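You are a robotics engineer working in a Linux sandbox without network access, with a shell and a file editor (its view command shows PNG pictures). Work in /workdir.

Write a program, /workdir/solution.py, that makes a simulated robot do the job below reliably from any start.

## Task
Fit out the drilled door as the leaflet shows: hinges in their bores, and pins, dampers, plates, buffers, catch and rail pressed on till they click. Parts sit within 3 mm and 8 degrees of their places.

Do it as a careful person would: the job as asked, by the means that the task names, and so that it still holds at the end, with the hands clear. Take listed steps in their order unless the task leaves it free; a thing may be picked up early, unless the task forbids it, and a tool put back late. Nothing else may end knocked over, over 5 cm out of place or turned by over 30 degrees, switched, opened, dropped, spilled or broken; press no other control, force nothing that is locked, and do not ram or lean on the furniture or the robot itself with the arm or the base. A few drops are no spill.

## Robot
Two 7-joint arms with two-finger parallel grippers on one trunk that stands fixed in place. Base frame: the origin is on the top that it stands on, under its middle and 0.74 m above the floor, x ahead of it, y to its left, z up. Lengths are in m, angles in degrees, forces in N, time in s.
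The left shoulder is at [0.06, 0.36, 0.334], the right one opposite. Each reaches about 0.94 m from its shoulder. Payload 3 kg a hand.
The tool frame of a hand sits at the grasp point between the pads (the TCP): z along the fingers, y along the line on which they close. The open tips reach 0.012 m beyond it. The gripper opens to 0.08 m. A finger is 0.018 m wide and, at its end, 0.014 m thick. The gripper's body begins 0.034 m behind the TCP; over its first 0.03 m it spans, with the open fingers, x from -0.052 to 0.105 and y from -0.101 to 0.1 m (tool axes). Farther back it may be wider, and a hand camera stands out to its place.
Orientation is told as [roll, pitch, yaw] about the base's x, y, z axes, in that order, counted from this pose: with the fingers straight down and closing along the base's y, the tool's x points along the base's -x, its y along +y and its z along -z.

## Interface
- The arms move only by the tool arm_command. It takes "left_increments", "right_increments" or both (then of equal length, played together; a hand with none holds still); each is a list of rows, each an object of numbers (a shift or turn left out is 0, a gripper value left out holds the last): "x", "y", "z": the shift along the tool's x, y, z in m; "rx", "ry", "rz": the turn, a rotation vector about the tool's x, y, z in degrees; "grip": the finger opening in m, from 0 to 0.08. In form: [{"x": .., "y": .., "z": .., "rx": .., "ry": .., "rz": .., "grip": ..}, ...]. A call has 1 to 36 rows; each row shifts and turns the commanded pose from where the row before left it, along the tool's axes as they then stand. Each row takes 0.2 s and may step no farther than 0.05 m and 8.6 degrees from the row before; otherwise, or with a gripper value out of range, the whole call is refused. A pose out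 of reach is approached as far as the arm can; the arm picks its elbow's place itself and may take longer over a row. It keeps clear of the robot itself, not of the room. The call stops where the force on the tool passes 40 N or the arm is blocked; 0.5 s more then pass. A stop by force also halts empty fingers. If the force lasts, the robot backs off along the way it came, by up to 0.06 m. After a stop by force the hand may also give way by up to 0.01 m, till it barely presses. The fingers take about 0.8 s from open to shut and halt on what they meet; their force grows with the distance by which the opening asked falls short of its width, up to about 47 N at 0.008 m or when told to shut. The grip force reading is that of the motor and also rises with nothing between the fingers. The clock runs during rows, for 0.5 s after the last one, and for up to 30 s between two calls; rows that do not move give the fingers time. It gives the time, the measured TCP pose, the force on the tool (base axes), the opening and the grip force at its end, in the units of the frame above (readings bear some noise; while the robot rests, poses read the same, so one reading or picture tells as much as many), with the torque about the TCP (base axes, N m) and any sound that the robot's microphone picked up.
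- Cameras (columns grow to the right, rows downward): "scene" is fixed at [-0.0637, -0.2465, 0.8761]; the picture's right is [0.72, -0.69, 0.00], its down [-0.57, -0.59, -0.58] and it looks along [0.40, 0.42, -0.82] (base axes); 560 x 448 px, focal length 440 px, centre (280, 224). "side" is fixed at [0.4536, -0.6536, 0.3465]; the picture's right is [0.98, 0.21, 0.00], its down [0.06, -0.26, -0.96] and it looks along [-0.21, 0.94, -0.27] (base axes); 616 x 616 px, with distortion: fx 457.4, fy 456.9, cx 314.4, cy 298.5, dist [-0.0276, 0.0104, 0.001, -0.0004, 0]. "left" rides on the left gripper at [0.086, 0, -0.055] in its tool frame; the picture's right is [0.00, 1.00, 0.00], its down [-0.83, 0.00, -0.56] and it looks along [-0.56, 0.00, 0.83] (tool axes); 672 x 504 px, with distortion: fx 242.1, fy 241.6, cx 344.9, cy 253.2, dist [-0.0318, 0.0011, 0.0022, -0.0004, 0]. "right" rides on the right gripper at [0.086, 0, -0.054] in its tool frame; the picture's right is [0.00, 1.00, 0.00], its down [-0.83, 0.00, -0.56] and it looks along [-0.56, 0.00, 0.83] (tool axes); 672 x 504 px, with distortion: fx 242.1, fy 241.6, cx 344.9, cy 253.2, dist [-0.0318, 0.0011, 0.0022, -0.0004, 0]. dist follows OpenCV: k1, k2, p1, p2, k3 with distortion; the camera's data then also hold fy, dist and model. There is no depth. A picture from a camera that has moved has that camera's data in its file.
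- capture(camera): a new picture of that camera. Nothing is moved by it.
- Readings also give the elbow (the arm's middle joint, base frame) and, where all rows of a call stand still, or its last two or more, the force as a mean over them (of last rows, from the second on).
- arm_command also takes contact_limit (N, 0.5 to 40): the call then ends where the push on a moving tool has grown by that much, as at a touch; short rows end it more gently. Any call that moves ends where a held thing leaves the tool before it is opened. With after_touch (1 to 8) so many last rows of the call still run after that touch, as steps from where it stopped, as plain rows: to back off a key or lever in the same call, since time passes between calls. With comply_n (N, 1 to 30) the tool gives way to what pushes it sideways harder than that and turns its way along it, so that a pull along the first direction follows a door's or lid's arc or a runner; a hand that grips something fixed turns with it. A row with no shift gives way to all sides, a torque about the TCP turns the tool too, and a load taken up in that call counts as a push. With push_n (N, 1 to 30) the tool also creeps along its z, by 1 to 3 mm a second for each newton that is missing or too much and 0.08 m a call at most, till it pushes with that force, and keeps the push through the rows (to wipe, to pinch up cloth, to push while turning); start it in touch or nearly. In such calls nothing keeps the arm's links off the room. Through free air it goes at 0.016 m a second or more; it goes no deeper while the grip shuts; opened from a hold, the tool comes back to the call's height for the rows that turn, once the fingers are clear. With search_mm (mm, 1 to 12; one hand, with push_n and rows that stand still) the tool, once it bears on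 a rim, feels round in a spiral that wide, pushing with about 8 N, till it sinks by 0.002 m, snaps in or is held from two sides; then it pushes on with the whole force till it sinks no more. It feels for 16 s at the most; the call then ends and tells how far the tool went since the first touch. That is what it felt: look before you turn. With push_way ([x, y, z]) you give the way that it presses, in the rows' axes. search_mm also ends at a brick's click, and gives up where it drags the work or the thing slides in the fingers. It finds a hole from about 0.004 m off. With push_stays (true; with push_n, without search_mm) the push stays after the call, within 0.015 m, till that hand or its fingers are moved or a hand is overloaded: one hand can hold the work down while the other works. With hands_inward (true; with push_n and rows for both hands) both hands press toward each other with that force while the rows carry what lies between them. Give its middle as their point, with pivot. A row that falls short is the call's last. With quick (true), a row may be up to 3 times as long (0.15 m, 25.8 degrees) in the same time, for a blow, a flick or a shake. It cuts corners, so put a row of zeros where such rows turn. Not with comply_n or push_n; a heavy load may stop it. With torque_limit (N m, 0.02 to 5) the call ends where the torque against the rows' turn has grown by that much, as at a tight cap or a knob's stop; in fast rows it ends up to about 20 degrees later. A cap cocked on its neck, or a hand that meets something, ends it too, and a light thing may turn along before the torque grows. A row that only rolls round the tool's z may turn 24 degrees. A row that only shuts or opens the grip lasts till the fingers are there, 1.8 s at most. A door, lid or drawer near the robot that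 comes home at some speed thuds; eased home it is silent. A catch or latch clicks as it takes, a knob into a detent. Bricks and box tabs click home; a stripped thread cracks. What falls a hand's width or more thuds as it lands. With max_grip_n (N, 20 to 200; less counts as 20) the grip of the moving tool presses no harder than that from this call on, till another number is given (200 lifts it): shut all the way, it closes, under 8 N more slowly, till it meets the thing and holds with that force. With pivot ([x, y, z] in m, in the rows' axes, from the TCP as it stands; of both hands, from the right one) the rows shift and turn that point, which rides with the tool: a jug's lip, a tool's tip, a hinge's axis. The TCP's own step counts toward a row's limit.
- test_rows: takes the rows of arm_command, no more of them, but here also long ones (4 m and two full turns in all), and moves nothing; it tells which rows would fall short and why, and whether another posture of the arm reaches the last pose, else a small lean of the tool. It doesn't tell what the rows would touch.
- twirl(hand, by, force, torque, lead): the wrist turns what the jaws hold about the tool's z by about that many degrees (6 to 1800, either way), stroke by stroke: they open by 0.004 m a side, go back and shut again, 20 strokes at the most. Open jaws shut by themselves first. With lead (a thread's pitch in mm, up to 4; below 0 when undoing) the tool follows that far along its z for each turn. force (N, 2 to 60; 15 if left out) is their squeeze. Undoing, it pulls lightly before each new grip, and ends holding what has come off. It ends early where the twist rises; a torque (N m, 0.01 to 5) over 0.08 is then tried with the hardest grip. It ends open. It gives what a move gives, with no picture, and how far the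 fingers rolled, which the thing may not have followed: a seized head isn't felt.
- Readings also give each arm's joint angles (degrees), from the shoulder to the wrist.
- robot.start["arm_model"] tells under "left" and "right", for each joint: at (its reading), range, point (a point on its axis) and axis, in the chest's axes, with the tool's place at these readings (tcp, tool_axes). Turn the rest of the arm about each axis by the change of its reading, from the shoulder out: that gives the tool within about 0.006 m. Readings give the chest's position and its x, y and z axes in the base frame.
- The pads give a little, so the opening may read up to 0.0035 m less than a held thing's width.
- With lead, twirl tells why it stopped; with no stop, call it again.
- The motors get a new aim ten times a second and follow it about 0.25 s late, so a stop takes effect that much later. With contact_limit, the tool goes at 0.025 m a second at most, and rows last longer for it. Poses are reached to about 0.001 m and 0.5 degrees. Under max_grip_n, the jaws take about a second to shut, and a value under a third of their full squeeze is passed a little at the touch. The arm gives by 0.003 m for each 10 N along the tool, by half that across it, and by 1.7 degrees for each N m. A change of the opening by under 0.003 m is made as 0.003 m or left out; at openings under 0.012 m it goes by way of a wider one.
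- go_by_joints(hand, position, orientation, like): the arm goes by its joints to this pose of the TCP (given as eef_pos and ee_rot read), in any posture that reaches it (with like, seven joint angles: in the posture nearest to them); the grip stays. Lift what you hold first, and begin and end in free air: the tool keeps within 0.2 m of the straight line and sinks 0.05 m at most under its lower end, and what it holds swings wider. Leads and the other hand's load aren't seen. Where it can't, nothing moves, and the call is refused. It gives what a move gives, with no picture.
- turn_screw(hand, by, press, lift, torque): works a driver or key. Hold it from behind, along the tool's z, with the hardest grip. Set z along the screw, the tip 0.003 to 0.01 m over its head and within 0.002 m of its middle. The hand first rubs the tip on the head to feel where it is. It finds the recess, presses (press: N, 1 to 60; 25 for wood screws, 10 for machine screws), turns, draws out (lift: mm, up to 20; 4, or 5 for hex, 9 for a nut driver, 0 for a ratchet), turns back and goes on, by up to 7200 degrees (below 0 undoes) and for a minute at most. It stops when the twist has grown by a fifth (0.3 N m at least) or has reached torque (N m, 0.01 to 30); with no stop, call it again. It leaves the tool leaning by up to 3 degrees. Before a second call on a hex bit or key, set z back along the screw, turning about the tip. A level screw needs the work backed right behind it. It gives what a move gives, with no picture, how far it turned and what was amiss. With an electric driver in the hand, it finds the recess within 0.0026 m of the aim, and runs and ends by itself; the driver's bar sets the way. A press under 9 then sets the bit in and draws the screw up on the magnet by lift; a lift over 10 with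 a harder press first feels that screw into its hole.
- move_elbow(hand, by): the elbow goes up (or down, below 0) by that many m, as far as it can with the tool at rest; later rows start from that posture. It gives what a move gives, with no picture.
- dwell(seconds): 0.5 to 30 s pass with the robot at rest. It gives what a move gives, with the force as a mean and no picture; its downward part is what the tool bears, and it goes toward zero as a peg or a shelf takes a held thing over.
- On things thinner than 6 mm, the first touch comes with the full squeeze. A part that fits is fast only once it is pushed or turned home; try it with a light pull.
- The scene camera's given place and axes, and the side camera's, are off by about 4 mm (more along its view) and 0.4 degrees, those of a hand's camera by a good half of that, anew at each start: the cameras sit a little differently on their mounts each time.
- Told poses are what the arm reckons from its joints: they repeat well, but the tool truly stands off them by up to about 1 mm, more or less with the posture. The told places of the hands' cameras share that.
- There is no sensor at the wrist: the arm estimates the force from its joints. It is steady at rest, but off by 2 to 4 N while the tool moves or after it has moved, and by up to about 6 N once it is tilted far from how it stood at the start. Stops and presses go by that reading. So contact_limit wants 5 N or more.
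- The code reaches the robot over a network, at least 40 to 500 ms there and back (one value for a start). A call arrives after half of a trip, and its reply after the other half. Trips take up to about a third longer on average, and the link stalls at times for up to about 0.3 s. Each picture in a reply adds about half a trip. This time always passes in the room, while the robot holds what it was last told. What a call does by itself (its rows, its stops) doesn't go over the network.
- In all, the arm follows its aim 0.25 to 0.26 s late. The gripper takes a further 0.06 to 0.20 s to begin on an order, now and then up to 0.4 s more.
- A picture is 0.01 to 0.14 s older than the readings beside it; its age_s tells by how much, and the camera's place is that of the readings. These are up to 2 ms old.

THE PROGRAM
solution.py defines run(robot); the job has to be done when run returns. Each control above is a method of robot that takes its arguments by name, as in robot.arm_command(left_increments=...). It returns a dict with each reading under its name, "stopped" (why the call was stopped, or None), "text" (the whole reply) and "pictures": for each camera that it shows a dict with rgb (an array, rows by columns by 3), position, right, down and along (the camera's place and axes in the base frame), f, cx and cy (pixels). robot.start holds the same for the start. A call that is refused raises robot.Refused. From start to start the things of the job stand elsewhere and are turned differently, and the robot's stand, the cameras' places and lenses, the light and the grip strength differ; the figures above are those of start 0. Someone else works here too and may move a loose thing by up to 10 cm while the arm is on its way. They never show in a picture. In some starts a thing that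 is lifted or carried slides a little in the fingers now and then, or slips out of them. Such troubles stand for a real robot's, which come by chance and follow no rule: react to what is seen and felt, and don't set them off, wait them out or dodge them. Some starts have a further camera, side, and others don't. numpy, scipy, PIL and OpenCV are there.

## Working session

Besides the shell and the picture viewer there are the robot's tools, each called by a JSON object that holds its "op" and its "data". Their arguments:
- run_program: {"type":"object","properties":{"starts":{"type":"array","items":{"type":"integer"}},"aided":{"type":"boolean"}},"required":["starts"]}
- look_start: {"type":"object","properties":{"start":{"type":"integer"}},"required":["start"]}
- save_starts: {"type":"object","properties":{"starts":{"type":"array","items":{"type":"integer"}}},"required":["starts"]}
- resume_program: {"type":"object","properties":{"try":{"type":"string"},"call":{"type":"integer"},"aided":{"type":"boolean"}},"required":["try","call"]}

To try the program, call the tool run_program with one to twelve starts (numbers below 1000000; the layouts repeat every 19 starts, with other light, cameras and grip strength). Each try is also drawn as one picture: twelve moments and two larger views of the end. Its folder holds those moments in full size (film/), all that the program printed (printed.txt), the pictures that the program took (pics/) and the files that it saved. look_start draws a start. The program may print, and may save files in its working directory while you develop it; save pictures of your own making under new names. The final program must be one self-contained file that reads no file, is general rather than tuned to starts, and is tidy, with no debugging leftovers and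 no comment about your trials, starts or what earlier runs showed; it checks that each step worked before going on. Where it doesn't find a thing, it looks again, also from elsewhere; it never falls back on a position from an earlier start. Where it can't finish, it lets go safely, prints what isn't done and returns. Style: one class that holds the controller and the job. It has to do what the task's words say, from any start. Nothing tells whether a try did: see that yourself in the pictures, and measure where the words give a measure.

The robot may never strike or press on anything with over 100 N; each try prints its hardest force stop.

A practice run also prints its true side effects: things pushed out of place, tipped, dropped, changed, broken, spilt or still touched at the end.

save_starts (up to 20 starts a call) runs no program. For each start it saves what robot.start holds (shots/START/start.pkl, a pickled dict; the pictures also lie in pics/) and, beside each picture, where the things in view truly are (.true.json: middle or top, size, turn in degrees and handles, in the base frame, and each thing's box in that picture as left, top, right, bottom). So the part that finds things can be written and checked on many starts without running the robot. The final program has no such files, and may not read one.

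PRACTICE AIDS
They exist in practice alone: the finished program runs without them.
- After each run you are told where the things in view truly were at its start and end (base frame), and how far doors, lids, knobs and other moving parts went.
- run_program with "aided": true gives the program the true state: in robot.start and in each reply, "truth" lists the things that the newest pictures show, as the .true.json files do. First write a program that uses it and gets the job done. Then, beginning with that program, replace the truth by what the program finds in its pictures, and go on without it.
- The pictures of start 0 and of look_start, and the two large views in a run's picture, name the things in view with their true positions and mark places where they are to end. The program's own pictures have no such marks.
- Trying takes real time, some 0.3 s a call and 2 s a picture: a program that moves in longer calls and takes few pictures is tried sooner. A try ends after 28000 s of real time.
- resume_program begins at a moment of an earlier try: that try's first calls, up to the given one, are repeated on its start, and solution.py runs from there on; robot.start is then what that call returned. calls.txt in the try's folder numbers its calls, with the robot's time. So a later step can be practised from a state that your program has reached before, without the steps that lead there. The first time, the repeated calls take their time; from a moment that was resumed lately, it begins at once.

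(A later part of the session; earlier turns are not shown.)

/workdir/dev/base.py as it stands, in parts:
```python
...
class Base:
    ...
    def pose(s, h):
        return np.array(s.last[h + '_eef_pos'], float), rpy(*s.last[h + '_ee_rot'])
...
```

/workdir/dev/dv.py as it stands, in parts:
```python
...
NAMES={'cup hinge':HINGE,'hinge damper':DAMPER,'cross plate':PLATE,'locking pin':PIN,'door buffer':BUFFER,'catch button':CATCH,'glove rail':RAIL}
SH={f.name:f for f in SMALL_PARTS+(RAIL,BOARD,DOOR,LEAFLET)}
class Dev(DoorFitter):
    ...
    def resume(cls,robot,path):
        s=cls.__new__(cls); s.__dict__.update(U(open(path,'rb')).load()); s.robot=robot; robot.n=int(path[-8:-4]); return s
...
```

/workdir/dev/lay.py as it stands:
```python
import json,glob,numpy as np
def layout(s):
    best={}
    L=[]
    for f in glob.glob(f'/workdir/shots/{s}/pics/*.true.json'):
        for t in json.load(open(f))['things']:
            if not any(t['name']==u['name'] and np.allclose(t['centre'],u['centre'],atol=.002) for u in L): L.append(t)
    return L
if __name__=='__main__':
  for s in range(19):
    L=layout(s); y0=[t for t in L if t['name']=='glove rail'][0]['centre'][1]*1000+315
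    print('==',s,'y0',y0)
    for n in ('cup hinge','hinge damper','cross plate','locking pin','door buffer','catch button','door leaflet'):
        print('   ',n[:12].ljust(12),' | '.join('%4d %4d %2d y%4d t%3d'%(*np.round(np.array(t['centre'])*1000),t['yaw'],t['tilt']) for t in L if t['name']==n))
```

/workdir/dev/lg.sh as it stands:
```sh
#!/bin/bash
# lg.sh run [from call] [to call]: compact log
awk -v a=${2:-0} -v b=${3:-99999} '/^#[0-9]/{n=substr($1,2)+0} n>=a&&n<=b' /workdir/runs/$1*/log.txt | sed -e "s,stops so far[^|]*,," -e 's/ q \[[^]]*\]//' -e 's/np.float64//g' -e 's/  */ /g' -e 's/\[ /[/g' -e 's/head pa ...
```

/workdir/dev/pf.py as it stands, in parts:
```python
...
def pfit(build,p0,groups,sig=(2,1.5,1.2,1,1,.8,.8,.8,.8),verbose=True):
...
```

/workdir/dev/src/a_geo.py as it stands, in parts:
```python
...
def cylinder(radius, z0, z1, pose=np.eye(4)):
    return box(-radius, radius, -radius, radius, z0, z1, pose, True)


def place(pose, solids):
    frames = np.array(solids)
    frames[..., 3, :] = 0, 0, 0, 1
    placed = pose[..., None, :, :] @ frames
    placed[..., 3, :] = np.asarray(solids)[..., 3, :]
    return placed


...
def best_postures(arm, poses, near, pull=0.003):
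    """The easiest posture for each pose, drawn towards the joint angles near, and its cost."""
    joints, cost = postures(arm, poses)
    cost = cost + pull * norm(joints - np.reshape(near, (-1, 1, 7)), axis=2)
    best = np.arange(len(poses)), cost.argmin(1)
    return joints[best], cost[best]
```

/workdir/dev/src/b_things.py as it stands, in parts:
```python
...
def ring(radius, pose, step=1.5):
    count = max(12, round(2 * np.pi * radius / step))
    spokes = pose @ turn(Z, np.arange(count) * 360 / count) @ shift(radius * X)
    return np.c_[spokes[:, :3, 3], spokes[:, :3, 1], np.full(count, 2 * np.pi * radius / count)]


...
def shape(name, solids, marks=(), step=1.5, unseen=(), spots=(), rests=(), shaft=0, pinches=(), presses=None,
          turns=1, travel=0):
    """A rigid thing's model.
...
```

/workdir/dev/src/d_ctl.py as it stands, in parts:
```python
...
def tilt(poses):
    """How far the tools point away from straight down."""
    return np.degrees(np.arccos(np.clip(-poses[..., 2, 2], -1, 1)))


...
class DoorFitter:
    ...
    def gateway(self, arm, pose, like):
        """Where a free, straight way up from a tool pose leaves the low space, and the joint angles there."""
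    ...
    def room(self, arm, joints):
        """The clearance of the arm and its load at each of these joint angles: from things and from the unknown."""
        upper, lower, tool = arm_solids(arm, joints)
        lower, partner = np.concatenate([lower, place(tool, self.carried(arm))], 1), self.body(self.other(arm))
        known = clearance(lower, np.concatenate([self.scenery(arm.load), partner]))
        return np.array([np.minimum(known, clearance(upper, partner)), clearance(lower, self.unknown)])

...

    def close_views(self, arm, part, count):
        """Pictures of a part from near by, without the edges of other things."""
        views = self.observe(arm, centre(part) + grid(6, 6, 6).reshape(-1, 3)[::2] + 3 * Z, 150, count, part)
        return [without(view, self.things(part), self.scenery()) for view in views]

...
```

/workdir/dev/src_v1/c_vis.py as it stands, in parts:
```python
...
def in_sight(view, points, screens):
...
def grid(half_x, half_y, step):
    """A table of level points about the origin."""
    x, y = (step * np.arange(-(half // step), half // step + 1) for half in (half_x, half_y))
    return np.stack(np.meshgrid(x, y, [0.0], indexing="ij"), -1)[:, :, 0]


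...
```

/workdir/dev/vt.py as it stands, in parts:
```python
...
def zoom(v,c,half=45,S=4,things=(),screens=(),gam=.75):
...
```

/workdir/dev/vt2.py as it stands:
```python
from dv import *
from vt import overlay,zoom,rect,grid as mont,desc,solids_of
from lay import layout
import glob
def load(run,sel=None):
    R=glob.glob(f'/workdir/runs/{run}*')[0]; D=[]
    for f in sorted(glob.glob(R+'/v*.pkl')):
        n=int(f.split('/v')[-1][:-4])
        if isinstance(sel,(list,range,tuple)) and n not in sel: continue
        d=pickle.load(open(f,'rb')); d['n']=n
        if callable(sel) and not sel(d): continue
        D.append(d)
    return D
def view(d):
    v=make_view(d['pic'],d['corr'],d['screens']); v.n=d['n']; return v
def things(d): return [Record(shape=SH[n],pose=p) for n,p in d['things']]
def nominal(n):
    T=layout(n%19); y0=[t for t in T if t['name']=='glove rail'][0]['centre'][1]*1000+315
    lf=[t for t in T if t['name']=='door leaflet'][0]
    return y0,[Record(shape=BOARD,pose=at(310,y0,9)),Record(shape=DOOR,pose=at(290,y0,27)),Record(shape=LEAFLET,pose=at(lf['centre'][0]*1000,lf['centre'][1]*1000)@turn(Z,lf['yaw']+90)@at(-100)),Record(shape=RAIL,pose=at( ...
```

```bash
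cd /workdir/dev; cat > t9.py <<'E'
from vt2 import *
run=sys.argv[1]; name=sys.argv[2]; sel=eval(sys.argv[3]); half=int(sys.argv[4]) if len(sys.argv)>4 else 26
f=SH[name]; ims=[]
for d in load(run,sel):
    v=view(d); tr=[np.array(t['centre'])*1000 for t in d['truth'] or () if NAMES.get(t['name']) is f]
    mine=[p for n,p in d['things'] if n==name]
    axis=lambda c:norm(c-v.pose[:3,3])-0.8*(c-v.pose[:3,3])@v.pose[:3,2]
    p=d['load'][1] if d['load'] and d['load'][0]==name else min(mine,key=lambda p:axis(put(p,f.middle)),default=None)
    c=put(p,f.middle) if p is not None else min(tr,key=axis)
    im=zoom(v,c,half,320/2/half,[(f,p)] if p is not None and len(sys.argv)<6 else [])
    cv2.putText(im,'%d %s'%(d['n'],d['tag'][-18:]),(3,14),0,.5,(0,255,255)); ims.append(im)
mont(ims,5)
E
python t9.py 014_start11 buffer "[140,144,148,157,161,162,163,164,165,166,167,168,169,174,175,176,177,181,182,183]"; cd ..;  W=170 dev/lg.sh 014_start11 932 941;  W=170 dev/lg.sh 014_start11 993 1003
```

```text
#932 t1678 R [0. -0. -35.] x3 -> [302.5 34.2 247.1] [45.4 -23.6 48. ] F [-0.1 -2.8 -1.1] gap 11.2  | 
 CHECKPOINT 932
#933 t1680 R J err [-0.1 -0.8 0.3] dq 1 -> [382. -105. 147.1] [29.3 -0.9 38.1] F [-1.2 -1.1 1.3] gap 11.2  | 
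#934 t1681 R J err [0.1 -0.8 -0.2] dq 3 -> [438.6 -288.4 152.2] [6.6 10.9 17. ] F [0.2 -2.1 1.1] gap 11.2  | 
#935 t1683 R J err [0.4 -0.7 -0. ] dq 2 -> [443.6 -486.5 257.1] [-2. 7.4 -14.6] F [-0.3 -0.3 0.3] gap 11.2  | 
#936 t1684 R J err [-0.2 0.5 0.6] dq 0 -> [335.2 -634.8 381.9] [0.1 -0.1 -44.9] F [-0.1 -0.1 1.6] gap 11.2  | 
#937 t1686 L J err [-0.3 0. -0.4] dq 1 -> [314.8 78.4 257.5] [-18. -66.9 -100.8] F [-1.8 5.7 -2.2] gap 12.9  | 
#938 t1688 L J err [0.1 -0.2 0.2] dq 2 -> [302.2 68.8 224.6] [6.1 -40.5 -147.4] F [-0.8 2.1 0.5] gap 12.9  | 
#939 t1690 L J err [14.8 6.2 21.9] dq 11 -> [281.7 61.8 182.2] [1. -32.6 -165.6] F [0.3 2.4 -0.8] gap 0.0  | | stopped (left hand): the held thing left the tool; the comm
 SETBACK the buffer has slipped away
 CHECKPOINT 939
#940 t1691 L J err [0.1 0.3 0.6] dq 0 -> [419.9 220.7 245.5] [-15.3 -18.2 -95.1] F [-0.6 1.5 -1.9] gap 0.0  | 
#941 t1693 L J err [0.1 -0.1 -0.2] dq 0 -> [444. 439.1 310.8] [-12.7 -2.2 -27.3] F [0.3 -1.2 -0.8] gap 0.0  | 
#993 t1785 R [8.8 -14.9 47.7] x4 -> [200.7 39.2 67.3] [0.1 0.1 74.6] F [0.2 -1.8 0.4] gap 12.6  | 
 view 182 insert/hold_over/sight_door
 refit door [0.2 0.2 -0.5] [0. -0. -0.1] 384.92 598.45
 refit buffer [-0.2 -1. -1.1] [0.6 -0.2 -0. ] 15.08 53.2
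 TRUTH buffer [201. 41. 55.] yaw -82.0 tilt 117 mine-true [-0.6 -2.9 -2.5] my tilt 1 yaw -225
#995 t1786 R [-2. 0.7 9.3] x1 -> [200.2 41.3 57.6] [-0.2 0.6 75.2] F [-1.2 -2.7 1.2] gap 12.6  | 
#996 t1788 R [-0.2 -0.2 15.6] x8 {cl: 8} -> [200. 41.8 48.1] [-0.2 0.6 75.2] F [-0.6 -1.9 1.1] gap 12.6  | | row 7 (right hand): TOUCH
 height 4.11 of 9
#997 t1790 R [0 0 0] x8 {'push_n': 26, 'push_way': [-0.01, 0.0, 1.0]} -> [201.2 44.5 45.8] [-0.1 0.6 75.2] F [-0.1 -1.4 26.3] gap 12.8  | 
#998 t1792 R [0 0 0] x8 {'push_n': 26, 'push_way': [-0.01, 0.0, 1.0]} -> [201.2 44.5 45.8] [-0.1 0.6 75.2] F [-0.1 -1.4 26.2] gap 12.8  | 
 pushed 1.8 [0.7 3.2] 0
#999 t1794 R [0 0 0] x1 [20.3] -> [201.1 44.2 45.7] [-0.1 0.6 75.2] F [-0.8 -0.3 1.2] gap 20.7  | 
#1000 t1795 R [0. -0. -35.] x3 -> [200. 42. 71.8] [-0.1 0.6 75.2] F [0.3 -0.5 0.4] gap 20.7  | 
 view 183 insert/sight_door
 refit door [-0.1 -0. 0. ] [0. -0. 0.] 390.57 577.52
 TRUTH buffer [202. 47. 34.] yaw -15.0 tilt 90 mine-true [-1.7 -7. -4.8] my tilt 0 yaw -90
 SEATED buffer False
 CHECKPOINT 1001
#1002 t1797 R [0 0 0] x1 [0.0] -> [200. 42.1 71.5] [-0.1 0.7 75.2] F [0.3 -0.5 0.3] gap 0.0  | 
#1003 t1798 R [2. -0.8 -3.4] x1 -> [200.5 40.3 75.3] [0.2 0.2 74.7] F [-0.6 -0.8 0.6] gap 0.0  | 
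 view 184 press/sight_door
 refit door [-0. -0.1 0. ] [0. -0. 0.] 470.98 680.74
```

View /workdir/pics/a.png

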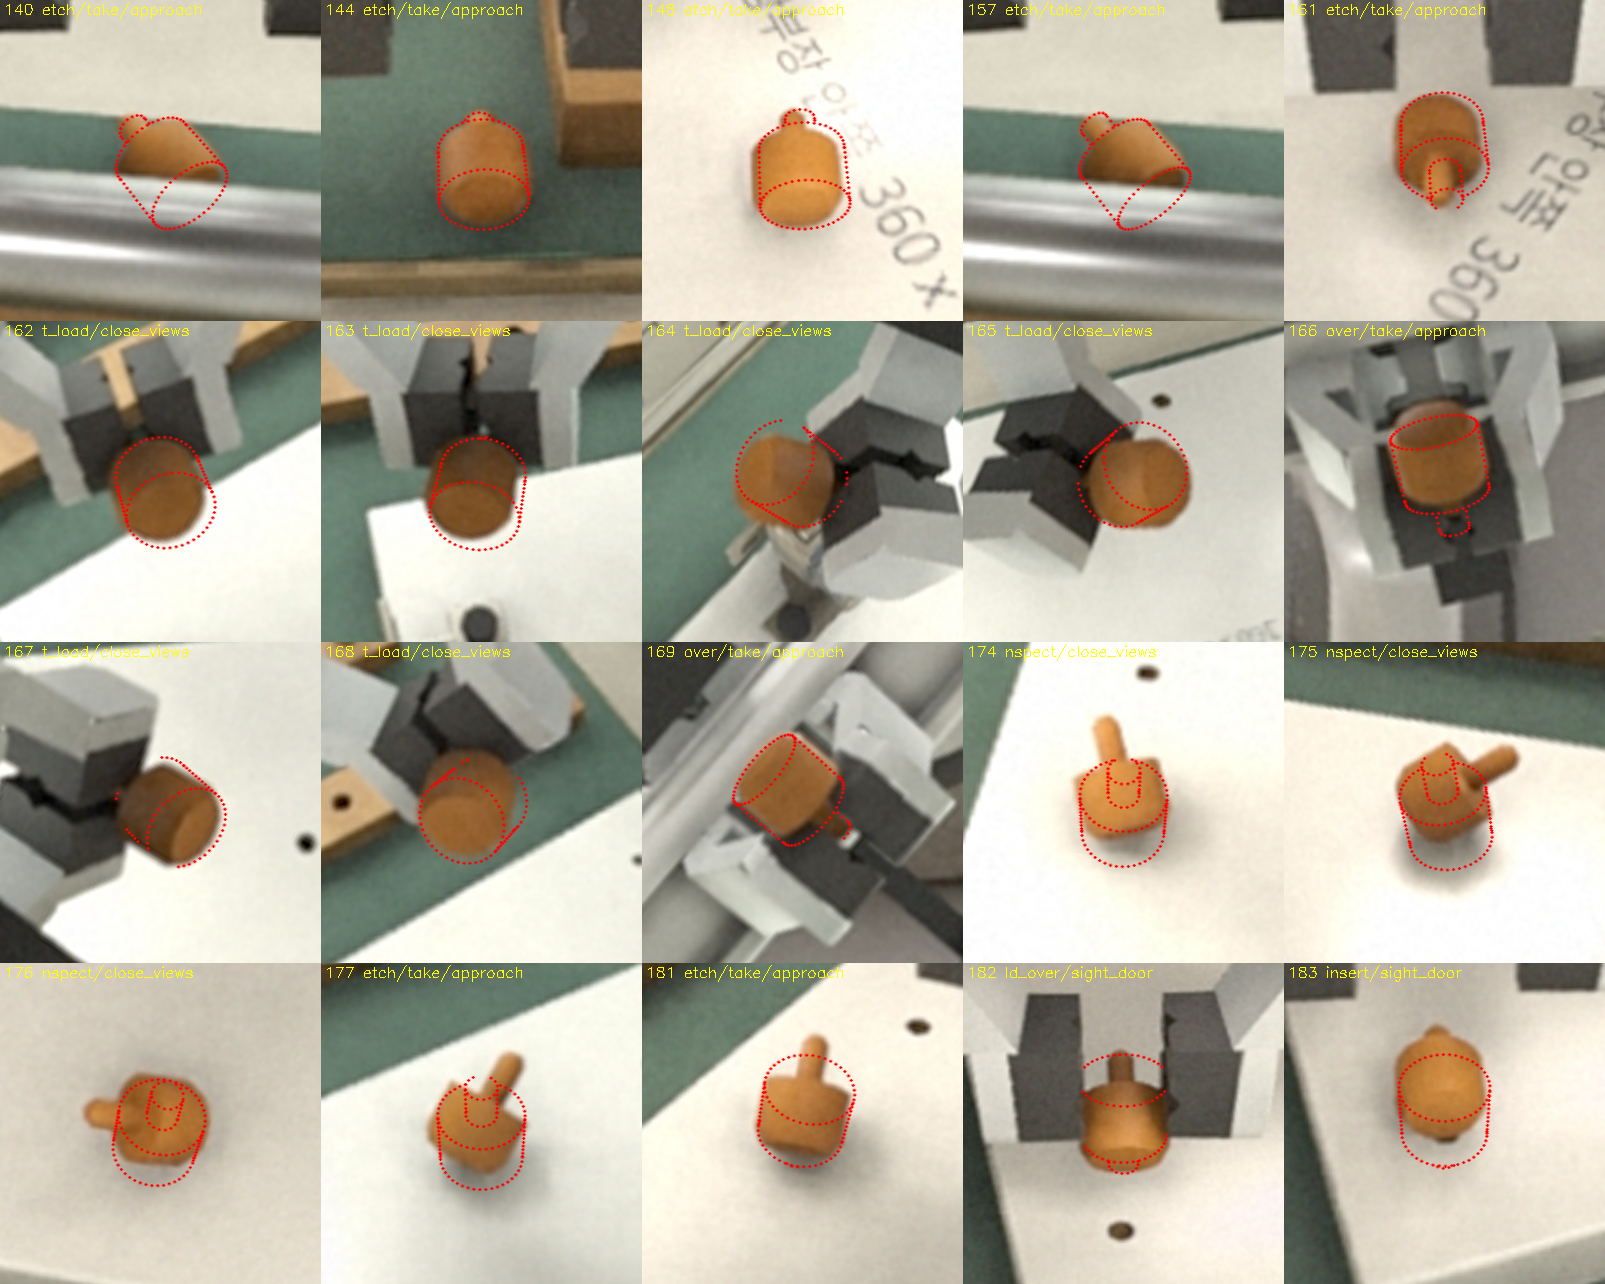

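```bash
cd /workdir/dev; cat > t10.py <<'E'
from vt2 import *
name=sys.argv[1]; f=SH[name]; C=[]
for run in sys.argv[2:]:
  for d in load(run):
    if not d.get('truth'): continue
    v=view(d)
    for t in d['truth']:
        if NAMES.get(t['name']) is f:
            c=np.array(t['centre'])*1000; dist=norm(c-v.pose[:3,3])
            if dist<135 and in_sight(v,c[None],())[0] and (t['tilt']>20 or c[2]>33 or name=='catch'):
                z=(c-v.pose[:3,3])@v.pose[:3,2]
                C.append((z*(z/dist)**.5,run,d['n'],zoom(v,c,17,9),t['tilt']))
C.sort(key=lambda c:c[0]); ims=[]
for z,run,n,im,t in C[:24]:
    cv2.putText(im,'%s %d z%d t%d'%(run[:3]+run[9:],n,z,t),(3,14),0,.5,(0,255,255)); ims.append(im)
mont(ims,6)
E
python t10.py buffer 014_start4 014_start11
```

```text
(no output)
```

View /workdir/pics/a.png

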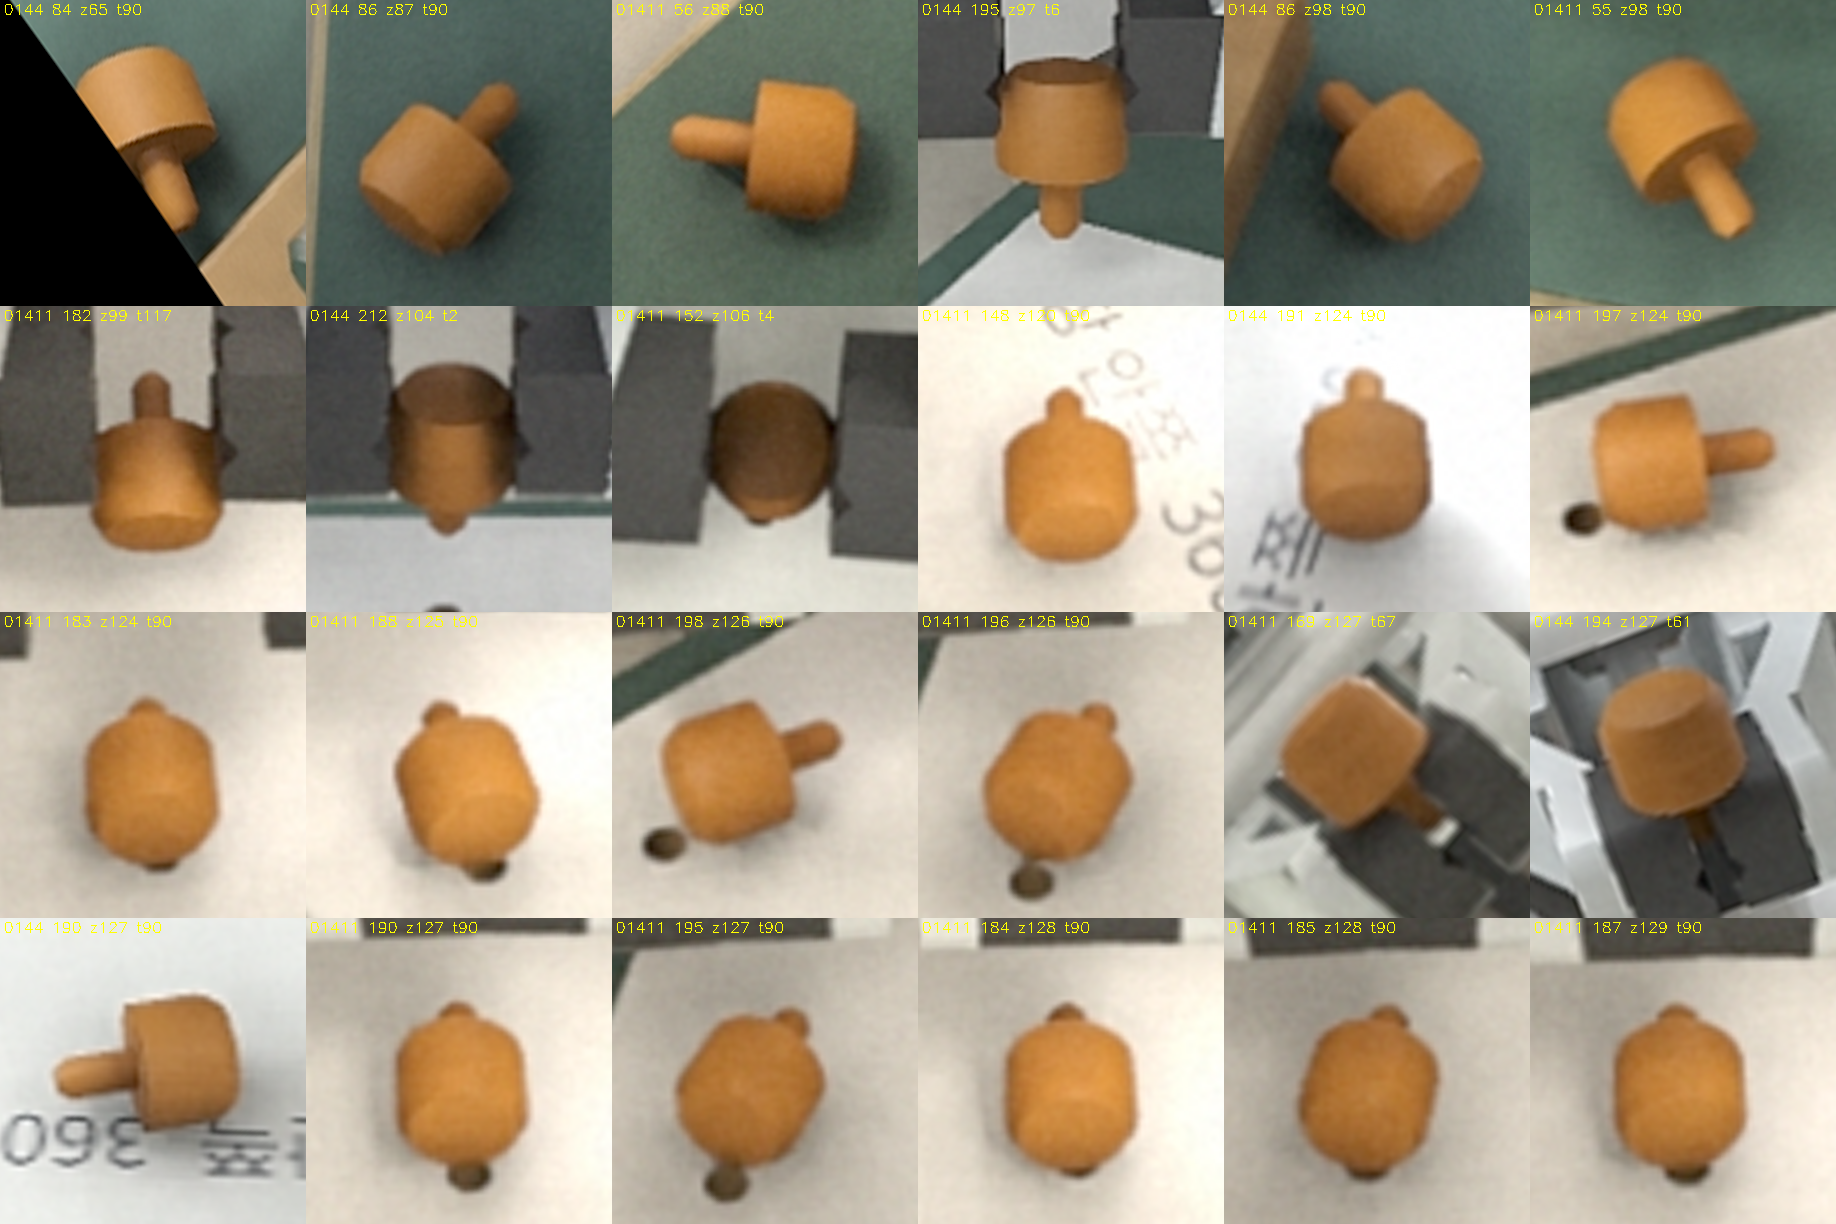

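```bash
cd /workdir/dev; python t10.py catch 014_start4 014_start11; cp ../pics/a.png ../pics/b.png; python t10.py pin 014_start4 014_start11
```

```text
(no output)
```

View /workdir/pics/b.png

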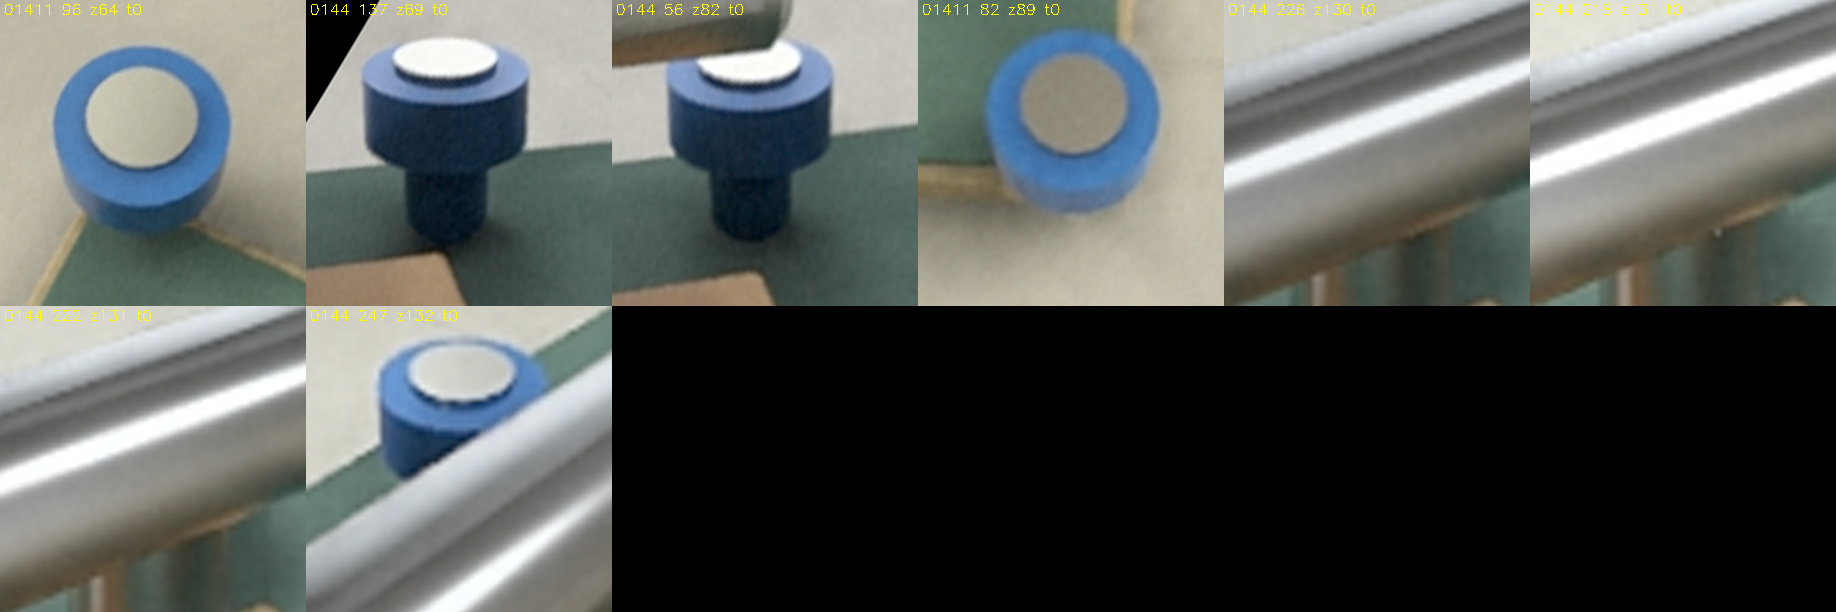

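View /workdir/pics/a.png

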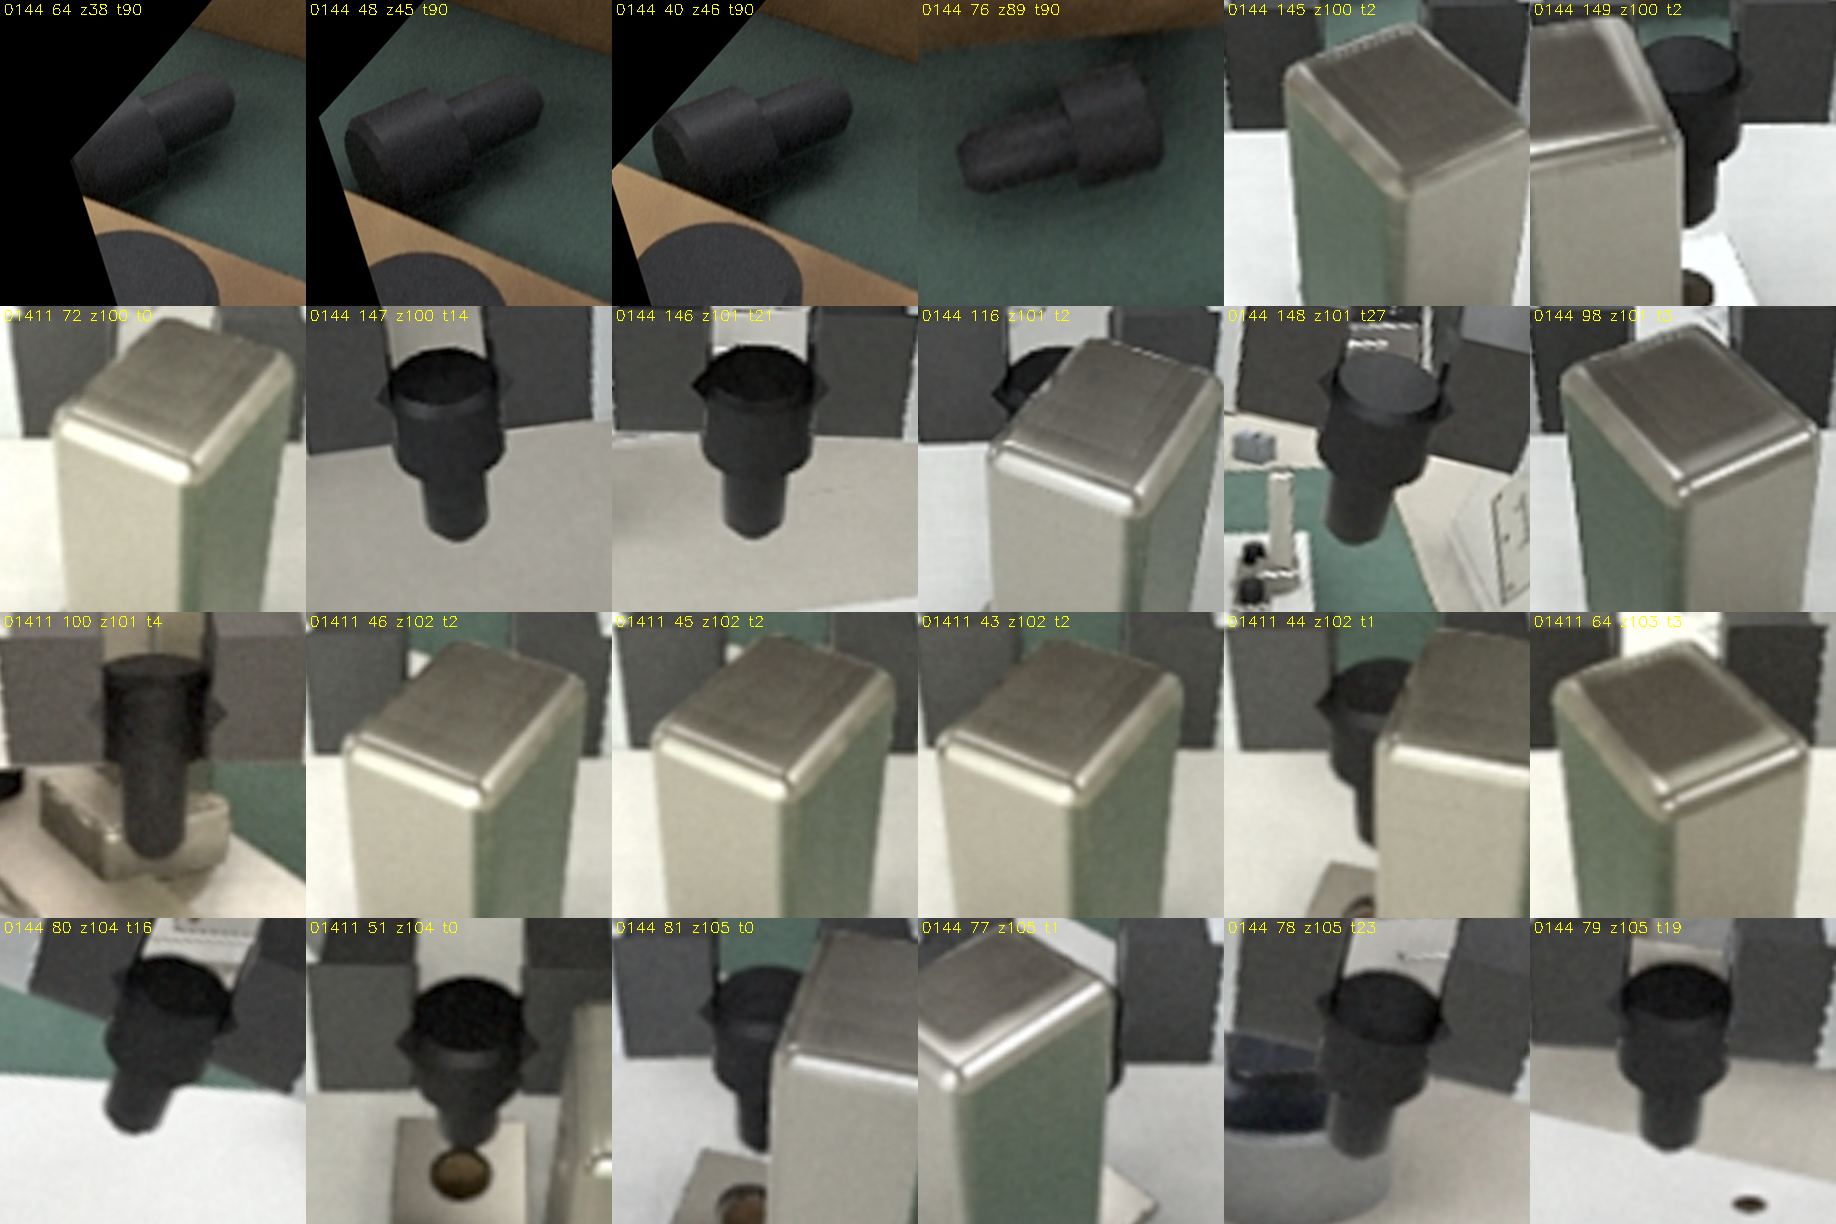

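```bash
cd /workdir/dev; cat > t11.py <<'E'
from pf import *
name=sys.argv[1]; f0=SH[name]; L={'buffer':20,'pin':22,'catch':22}[name]
def build(rs,zs,sh,rh,zh,rt,r0):
    marks=[ring(rt,at(z=L),1),ring(r0,at(),1)]
    return shape(name,[cylinder(rs,zs,sh),cylinder(rh,sh,zh)],marks,step=1.0,unseen=[cylinder(r0,0,zs),cylinder(rt,zh,L)])
p0={'buffer':dict(rs=2.3,zs=1.6,sh=9.1,rh=6.9,zh=18.2,rt=5.6,r0=1.2),'pin':dict(rs=3.45,zs=1.6,sh=12.05,rh=6,zh=21.1,rt=5.1,r0=2.2),'catch':dict(rs=4.4,zs=1.1,sh=11.1,rh=9,zh=20.7,rt=5.9,r0=3.4)}[name]
f1=build(**p0); G=[]
for run in ('014_start4','014_start11'):
  D=[d for d in load(run) if d.get('truth')]
  by={}
  for d in D:
    v=view(d)
    for t in d['truth']:
        if NAMES.get(t['name']) is f0:
            c=np.array(t['centre'])*1000; scr=np.concatenate([place(p,SH[n].solids) for n,p in d['things'] if norm(put(p,SH[n].middle)-c)>9] or [np.zeros((0,4,4))])
            if norm(c-v.pose[:3,3])<175 and in_sight(v,c+grid(6,6,6).reshape(-1,3)+Z*2,scr).all():
                mine=[p for n,p in d['things'] if n==name and norm(put(p,f0.middle)-c)<4 and abs(180-tilt(p)-t['tilt'])<8]
                if mine and 'close_views' in d['tag'] or mine and name=='catch': by.setdefault((d['arm'],*c.round()),[]).append((v,mine[-1],scr,t))
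  for k,e in by.items():
    if len(e)>=2 and e[0][3]['tilt'] in ((0,) if name=='catch' else (90,)):
        V=[x[0] for x in e][:6]; T=e[-1][1]
        T,m,vis=fit(f1,T,V,e[-1][2],(3,3,3,6,6,6),(4,3,2,2,1.5))
        if m>0.3*vis: G.append(dict(pose=T,views=V,screens=e[-1][2]))
print(len(G),sum(len(g['views']) for g in G))
f=pfit(build,p0,G)
mont([zoom(v,put(g['pose'],f.middle),16,8,[(f,g['pose'])]) for g in G for v in g['views'][:3]][:21],7,name)
E
for n in buffer pin catch; do python t11.py $n; done
```

```text
4 14
{'rs': 2.19, 'zs': 1.71, 'sh': 9.74, 'rh': 7.0, 'zh': 19.0, 'rt': 5.55, 'r0': -0.0} sd [0.05, 0.12, 0.07, 0.03, 0.09, 0.1, 1.41]
[np.float64(0.63), np.float64(0.6), np.float64(0.56), np.float64(0.53)]
6 26
{'rs': 3.65, 'zs': 1.56, 'sh': 12.49, 'rh': 5.99, 'zh': 21.15, 'rt': 4.93, 'r0': 2.15} sd [0.03, 0.1, 0.06, 0.02, 0.06, 0.08, 0.1]
[np.float64(0.51), np.float64(0.63), np.float64(0.6), np.float64(0.44), np.float64(0.54), np.float64(0.5)]
4 16
{'rs': 4.38, 'zs': 1.59, 'sh': 12.61, 'rh': 8.94, 'zh': 20.37, 'rt': 5.54, 'r0': 2.2} sd [1.41, 0.11, 0.07, 0.02, 0.05, 0.02, 0.24]
[np.float64(0.62), np.float64(0.76), np.float64(0.71), np.float64(0.74)]
```

```bash
cd /workdir/pics; python -c "
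import cv2,numpy as np
I=[cv2.imread(n+'.png')[:512] for n in('buffer','pin','catch')]; cv2.imwrite('a.png',np.vstack(I))"
```

```text
(no output)
```

View /workdir/pics/a.png

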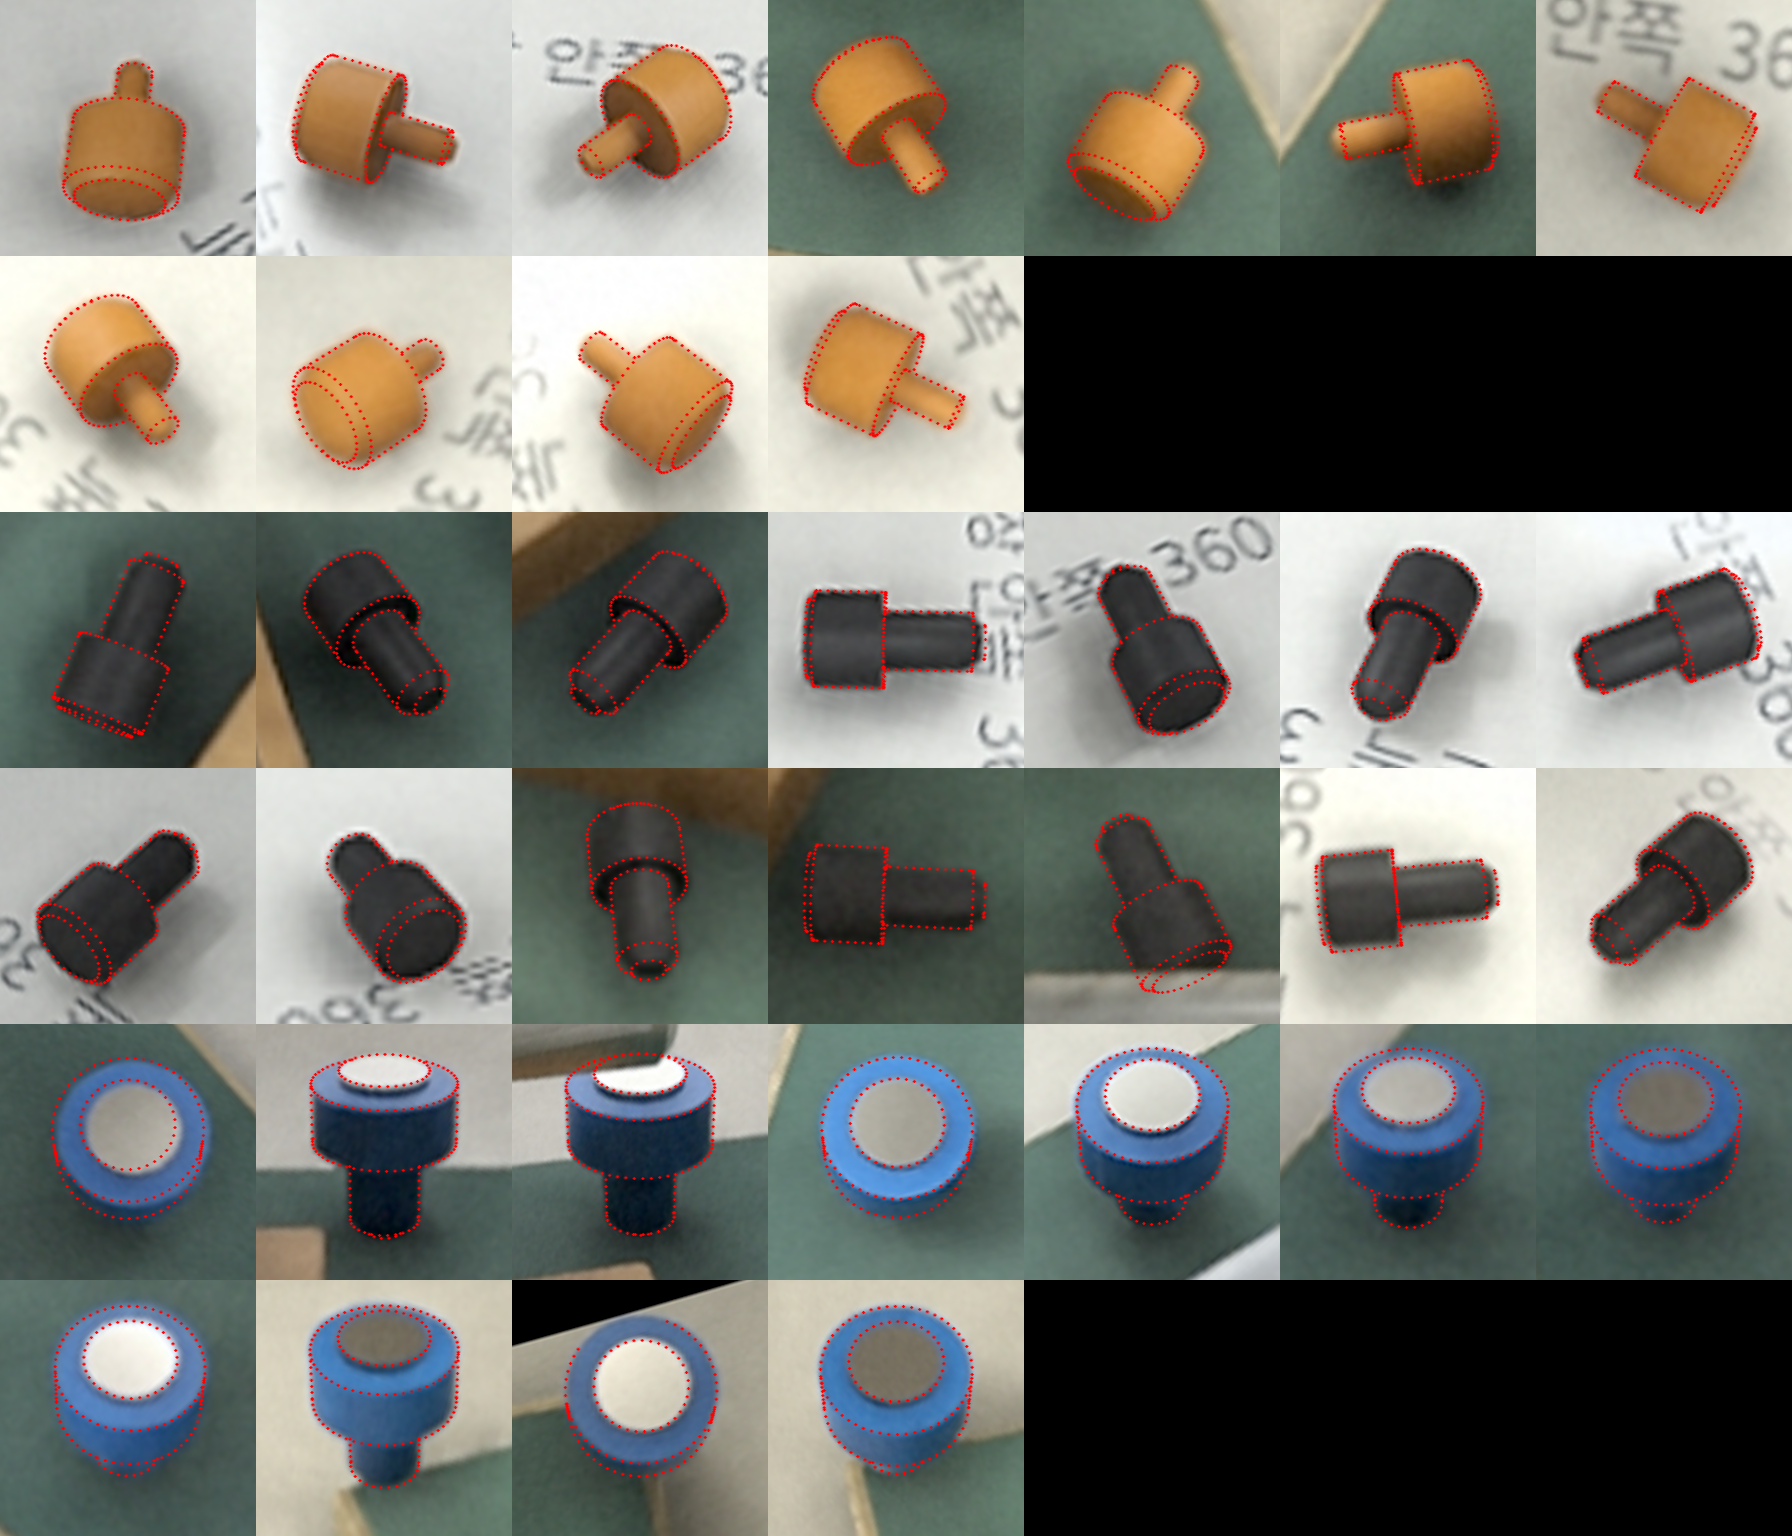

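```bash
cd /workdir/dev; grep -n -E "^#13(2[4-9]|3[0-3]) " ../runs/014_start4/log.txt | sed -e 's/head pan.*//' | cut -c1-200; ls ../runs/014_start4/ck13*; cat > t12.py <<'E'
from vt2 import *
class R:
    def log(s,*a): print(*a)
c=Dev.resume(R(),'/workdir/runs/014_start4/ck1333.pkl'); a=c.arms[1]; print(a.joints,a.pose[:3,3],a.load and a.load.shape.name,c.snags)
w,j=c.gateway(a,a.pose,a.joints); print(w[:3,3],j)
for h in range(0,120,10):
    J,k=best_postures(a,(at(z=h)@a.pose)[None],a.joints,0.03); print(h,J,k,c.room(a,J).T)
print(c.room(a,a.joints[None]))
E
python t12.py
```

```text
1784:#1324 t2747 w4113 R J err [ 0.3  0.5 -0.2] dq 2 -> [ 527.5 -502.7  359. ] [ 29.8 -10.  -49.2] F [-2.  -0.3 -1.6] gap 25.2 q [-33, -21, 11, 143, 40, 42, -2] stops so far: 5, the hardest at 43 N
1785:#1325 t2749 w4115 R J err [-0.4 -0.1  0.3] dq 2 -> [ 579.8 -388.3  306.4] [ 44.5  -3.4 -69.7] F [-3.9 -0.4 -0.2] gap 25.2 q [-20, -12, 21, 145, 82, 14, -5] stops so far: 5, the hardest at 43 N
1786:#1326 t2751 w4116 R J err [-0.1  0.6  1.1] dq 6 -> [ 483.5 -293.2  204.9] [ 31.7   2.6 -92.7] F [-3.8  0.9  0.4] gap 25.2 q [-6, -3, 32, 148, 117, -12, -1] stops so far: 5, the hardest at 43 N
1787:#1327 t2753 w4118 R J err [-0.  -0.4 -0.1] dq 0 -> [ 218.1 -316.7  105.8] [   0.1  -15.  -134.8] F [0.6 0.6 0.5] gap 25.2 q [-13, 10, 42, 160, 159, -30, 5] stops so far: 5, the hardest at 43 N
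1788:#1328 t2755 w4119 R [22.8 -0.3 32. ] x3   -> [ 227.4 -306.6   69.1] [  -0.1  -15.1 -134.9] F [ 0.2 -0.6  1.3] gap 25.2 q [-3, 19, 36, 157, 147, -26, 20] stops so far: 5, the hardest at 43 N
1791:#1330 t2757 w4121 R [ 0.1 -0.9 21.1] x2   -> [ 223.3 -309.8   48.2] [  -0.1  -15.1 -135.2] F [-1.5  1.3  0.7] gap 25.2 q [3, 22, 31, 158, 141, -22, 28] stops so far: 5, the hardest at 43 N
1792:#1331 t2759 w4123 R [-0.3 -0.2 13.6] x7  {'contact_limit': 6} -> [ 221.1 -311.8   36.2] [  -0.1  -15.1 -135.1] F [-0.6  0.9 -0.2] gap 25.2 q [8, 24, 28, 158, 138, -20, 32] stops so far: 5, the ha
1794:#1332 t2760 w4124 R [0 0 0] x1 [0.0]  -> [ 221.2 -311.8   35.7] [  -0.1  -15.1 -135.1] F [-0.9  1.6 -0.5] gap 16.3 q [8, 24, 28, 158, 138, -20, 32] stops so far: 5, the hardest at 43 N
1795:#1333 t2762 w4127 R [ -7.8  -0.1 -29. ] x7   -> [ 221.  -312.1   65.4] [  -0.1  -15.  -135.1] F [-0.8  2.1  1.7] gap 16.3 q [-2, 19, 35, 159, 146, -25, 22] stops so far: 5, the hardest at 43 N
../runs/014_start4/ck1307.pkl
../runs/014_start4/ck1333.pkl
[ -1.9  18.7  35.4 158.9 145.6 -24.6  22.2] [ 221.  -312.1   65.4] catch 14
[ 221.  -312.1  117. ] None
0 [[ -2.9  18.9  36.5 159.  144.9 -24.8  23. ]] [4.2] [[ 19.3 -47.6]]
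10 [[-10.2  18.   43.7 159.5 144.8 -26.8  23. ]] [4.8] [[ 20.  -40.4]]
20 [[-11.   15.5  43.5 159.2 149.7 -27.8  17. ]] [5.4] [[ 20.  -30.4]]
30 [[-19.7  14.8  52.1 159.6 149.7 -29.9  17. ]] [6.2] [[ 20.  -20.4]]
40 [[-10.5  10.2  40.5 158.6 159.2 -30.    5. ]] [7.5] [[ 20.  -10.4]]
50 [[-166.2   37.  -165.1  188.5    5.8   42.  -205. ]] [inf] [[20.  -0.4]]
60 [[-165.3   41.1 -166.3  188.4    5.2   46.2 -205. ]] [inf] [[20.   9.6]]
70 [[-164.7   44.9 -167.3  188.1    4.6   50.2 -205. ]] [inf] [[20.  19.6]]
80 [[-164.2   48.3 -168.2  187.7    4.    54.1 -205. ]] [inf] [[20. 20.]]
90 [[-163.8   51.4 -169.   187.2    3.5   57.7 -205. ]] [inf] [[20. 20.]]
100 [[-163.4   54.2 -169.7  186.6    2.9   61.  -205. ]] [inf] [[20. 20.]]
110 [[-163.2   56.6 -170.4  185.9    2.3   64.2 -205. ]] [inf] [[20. 20.]]
[[ 19.1]
 [-47.7]]
```

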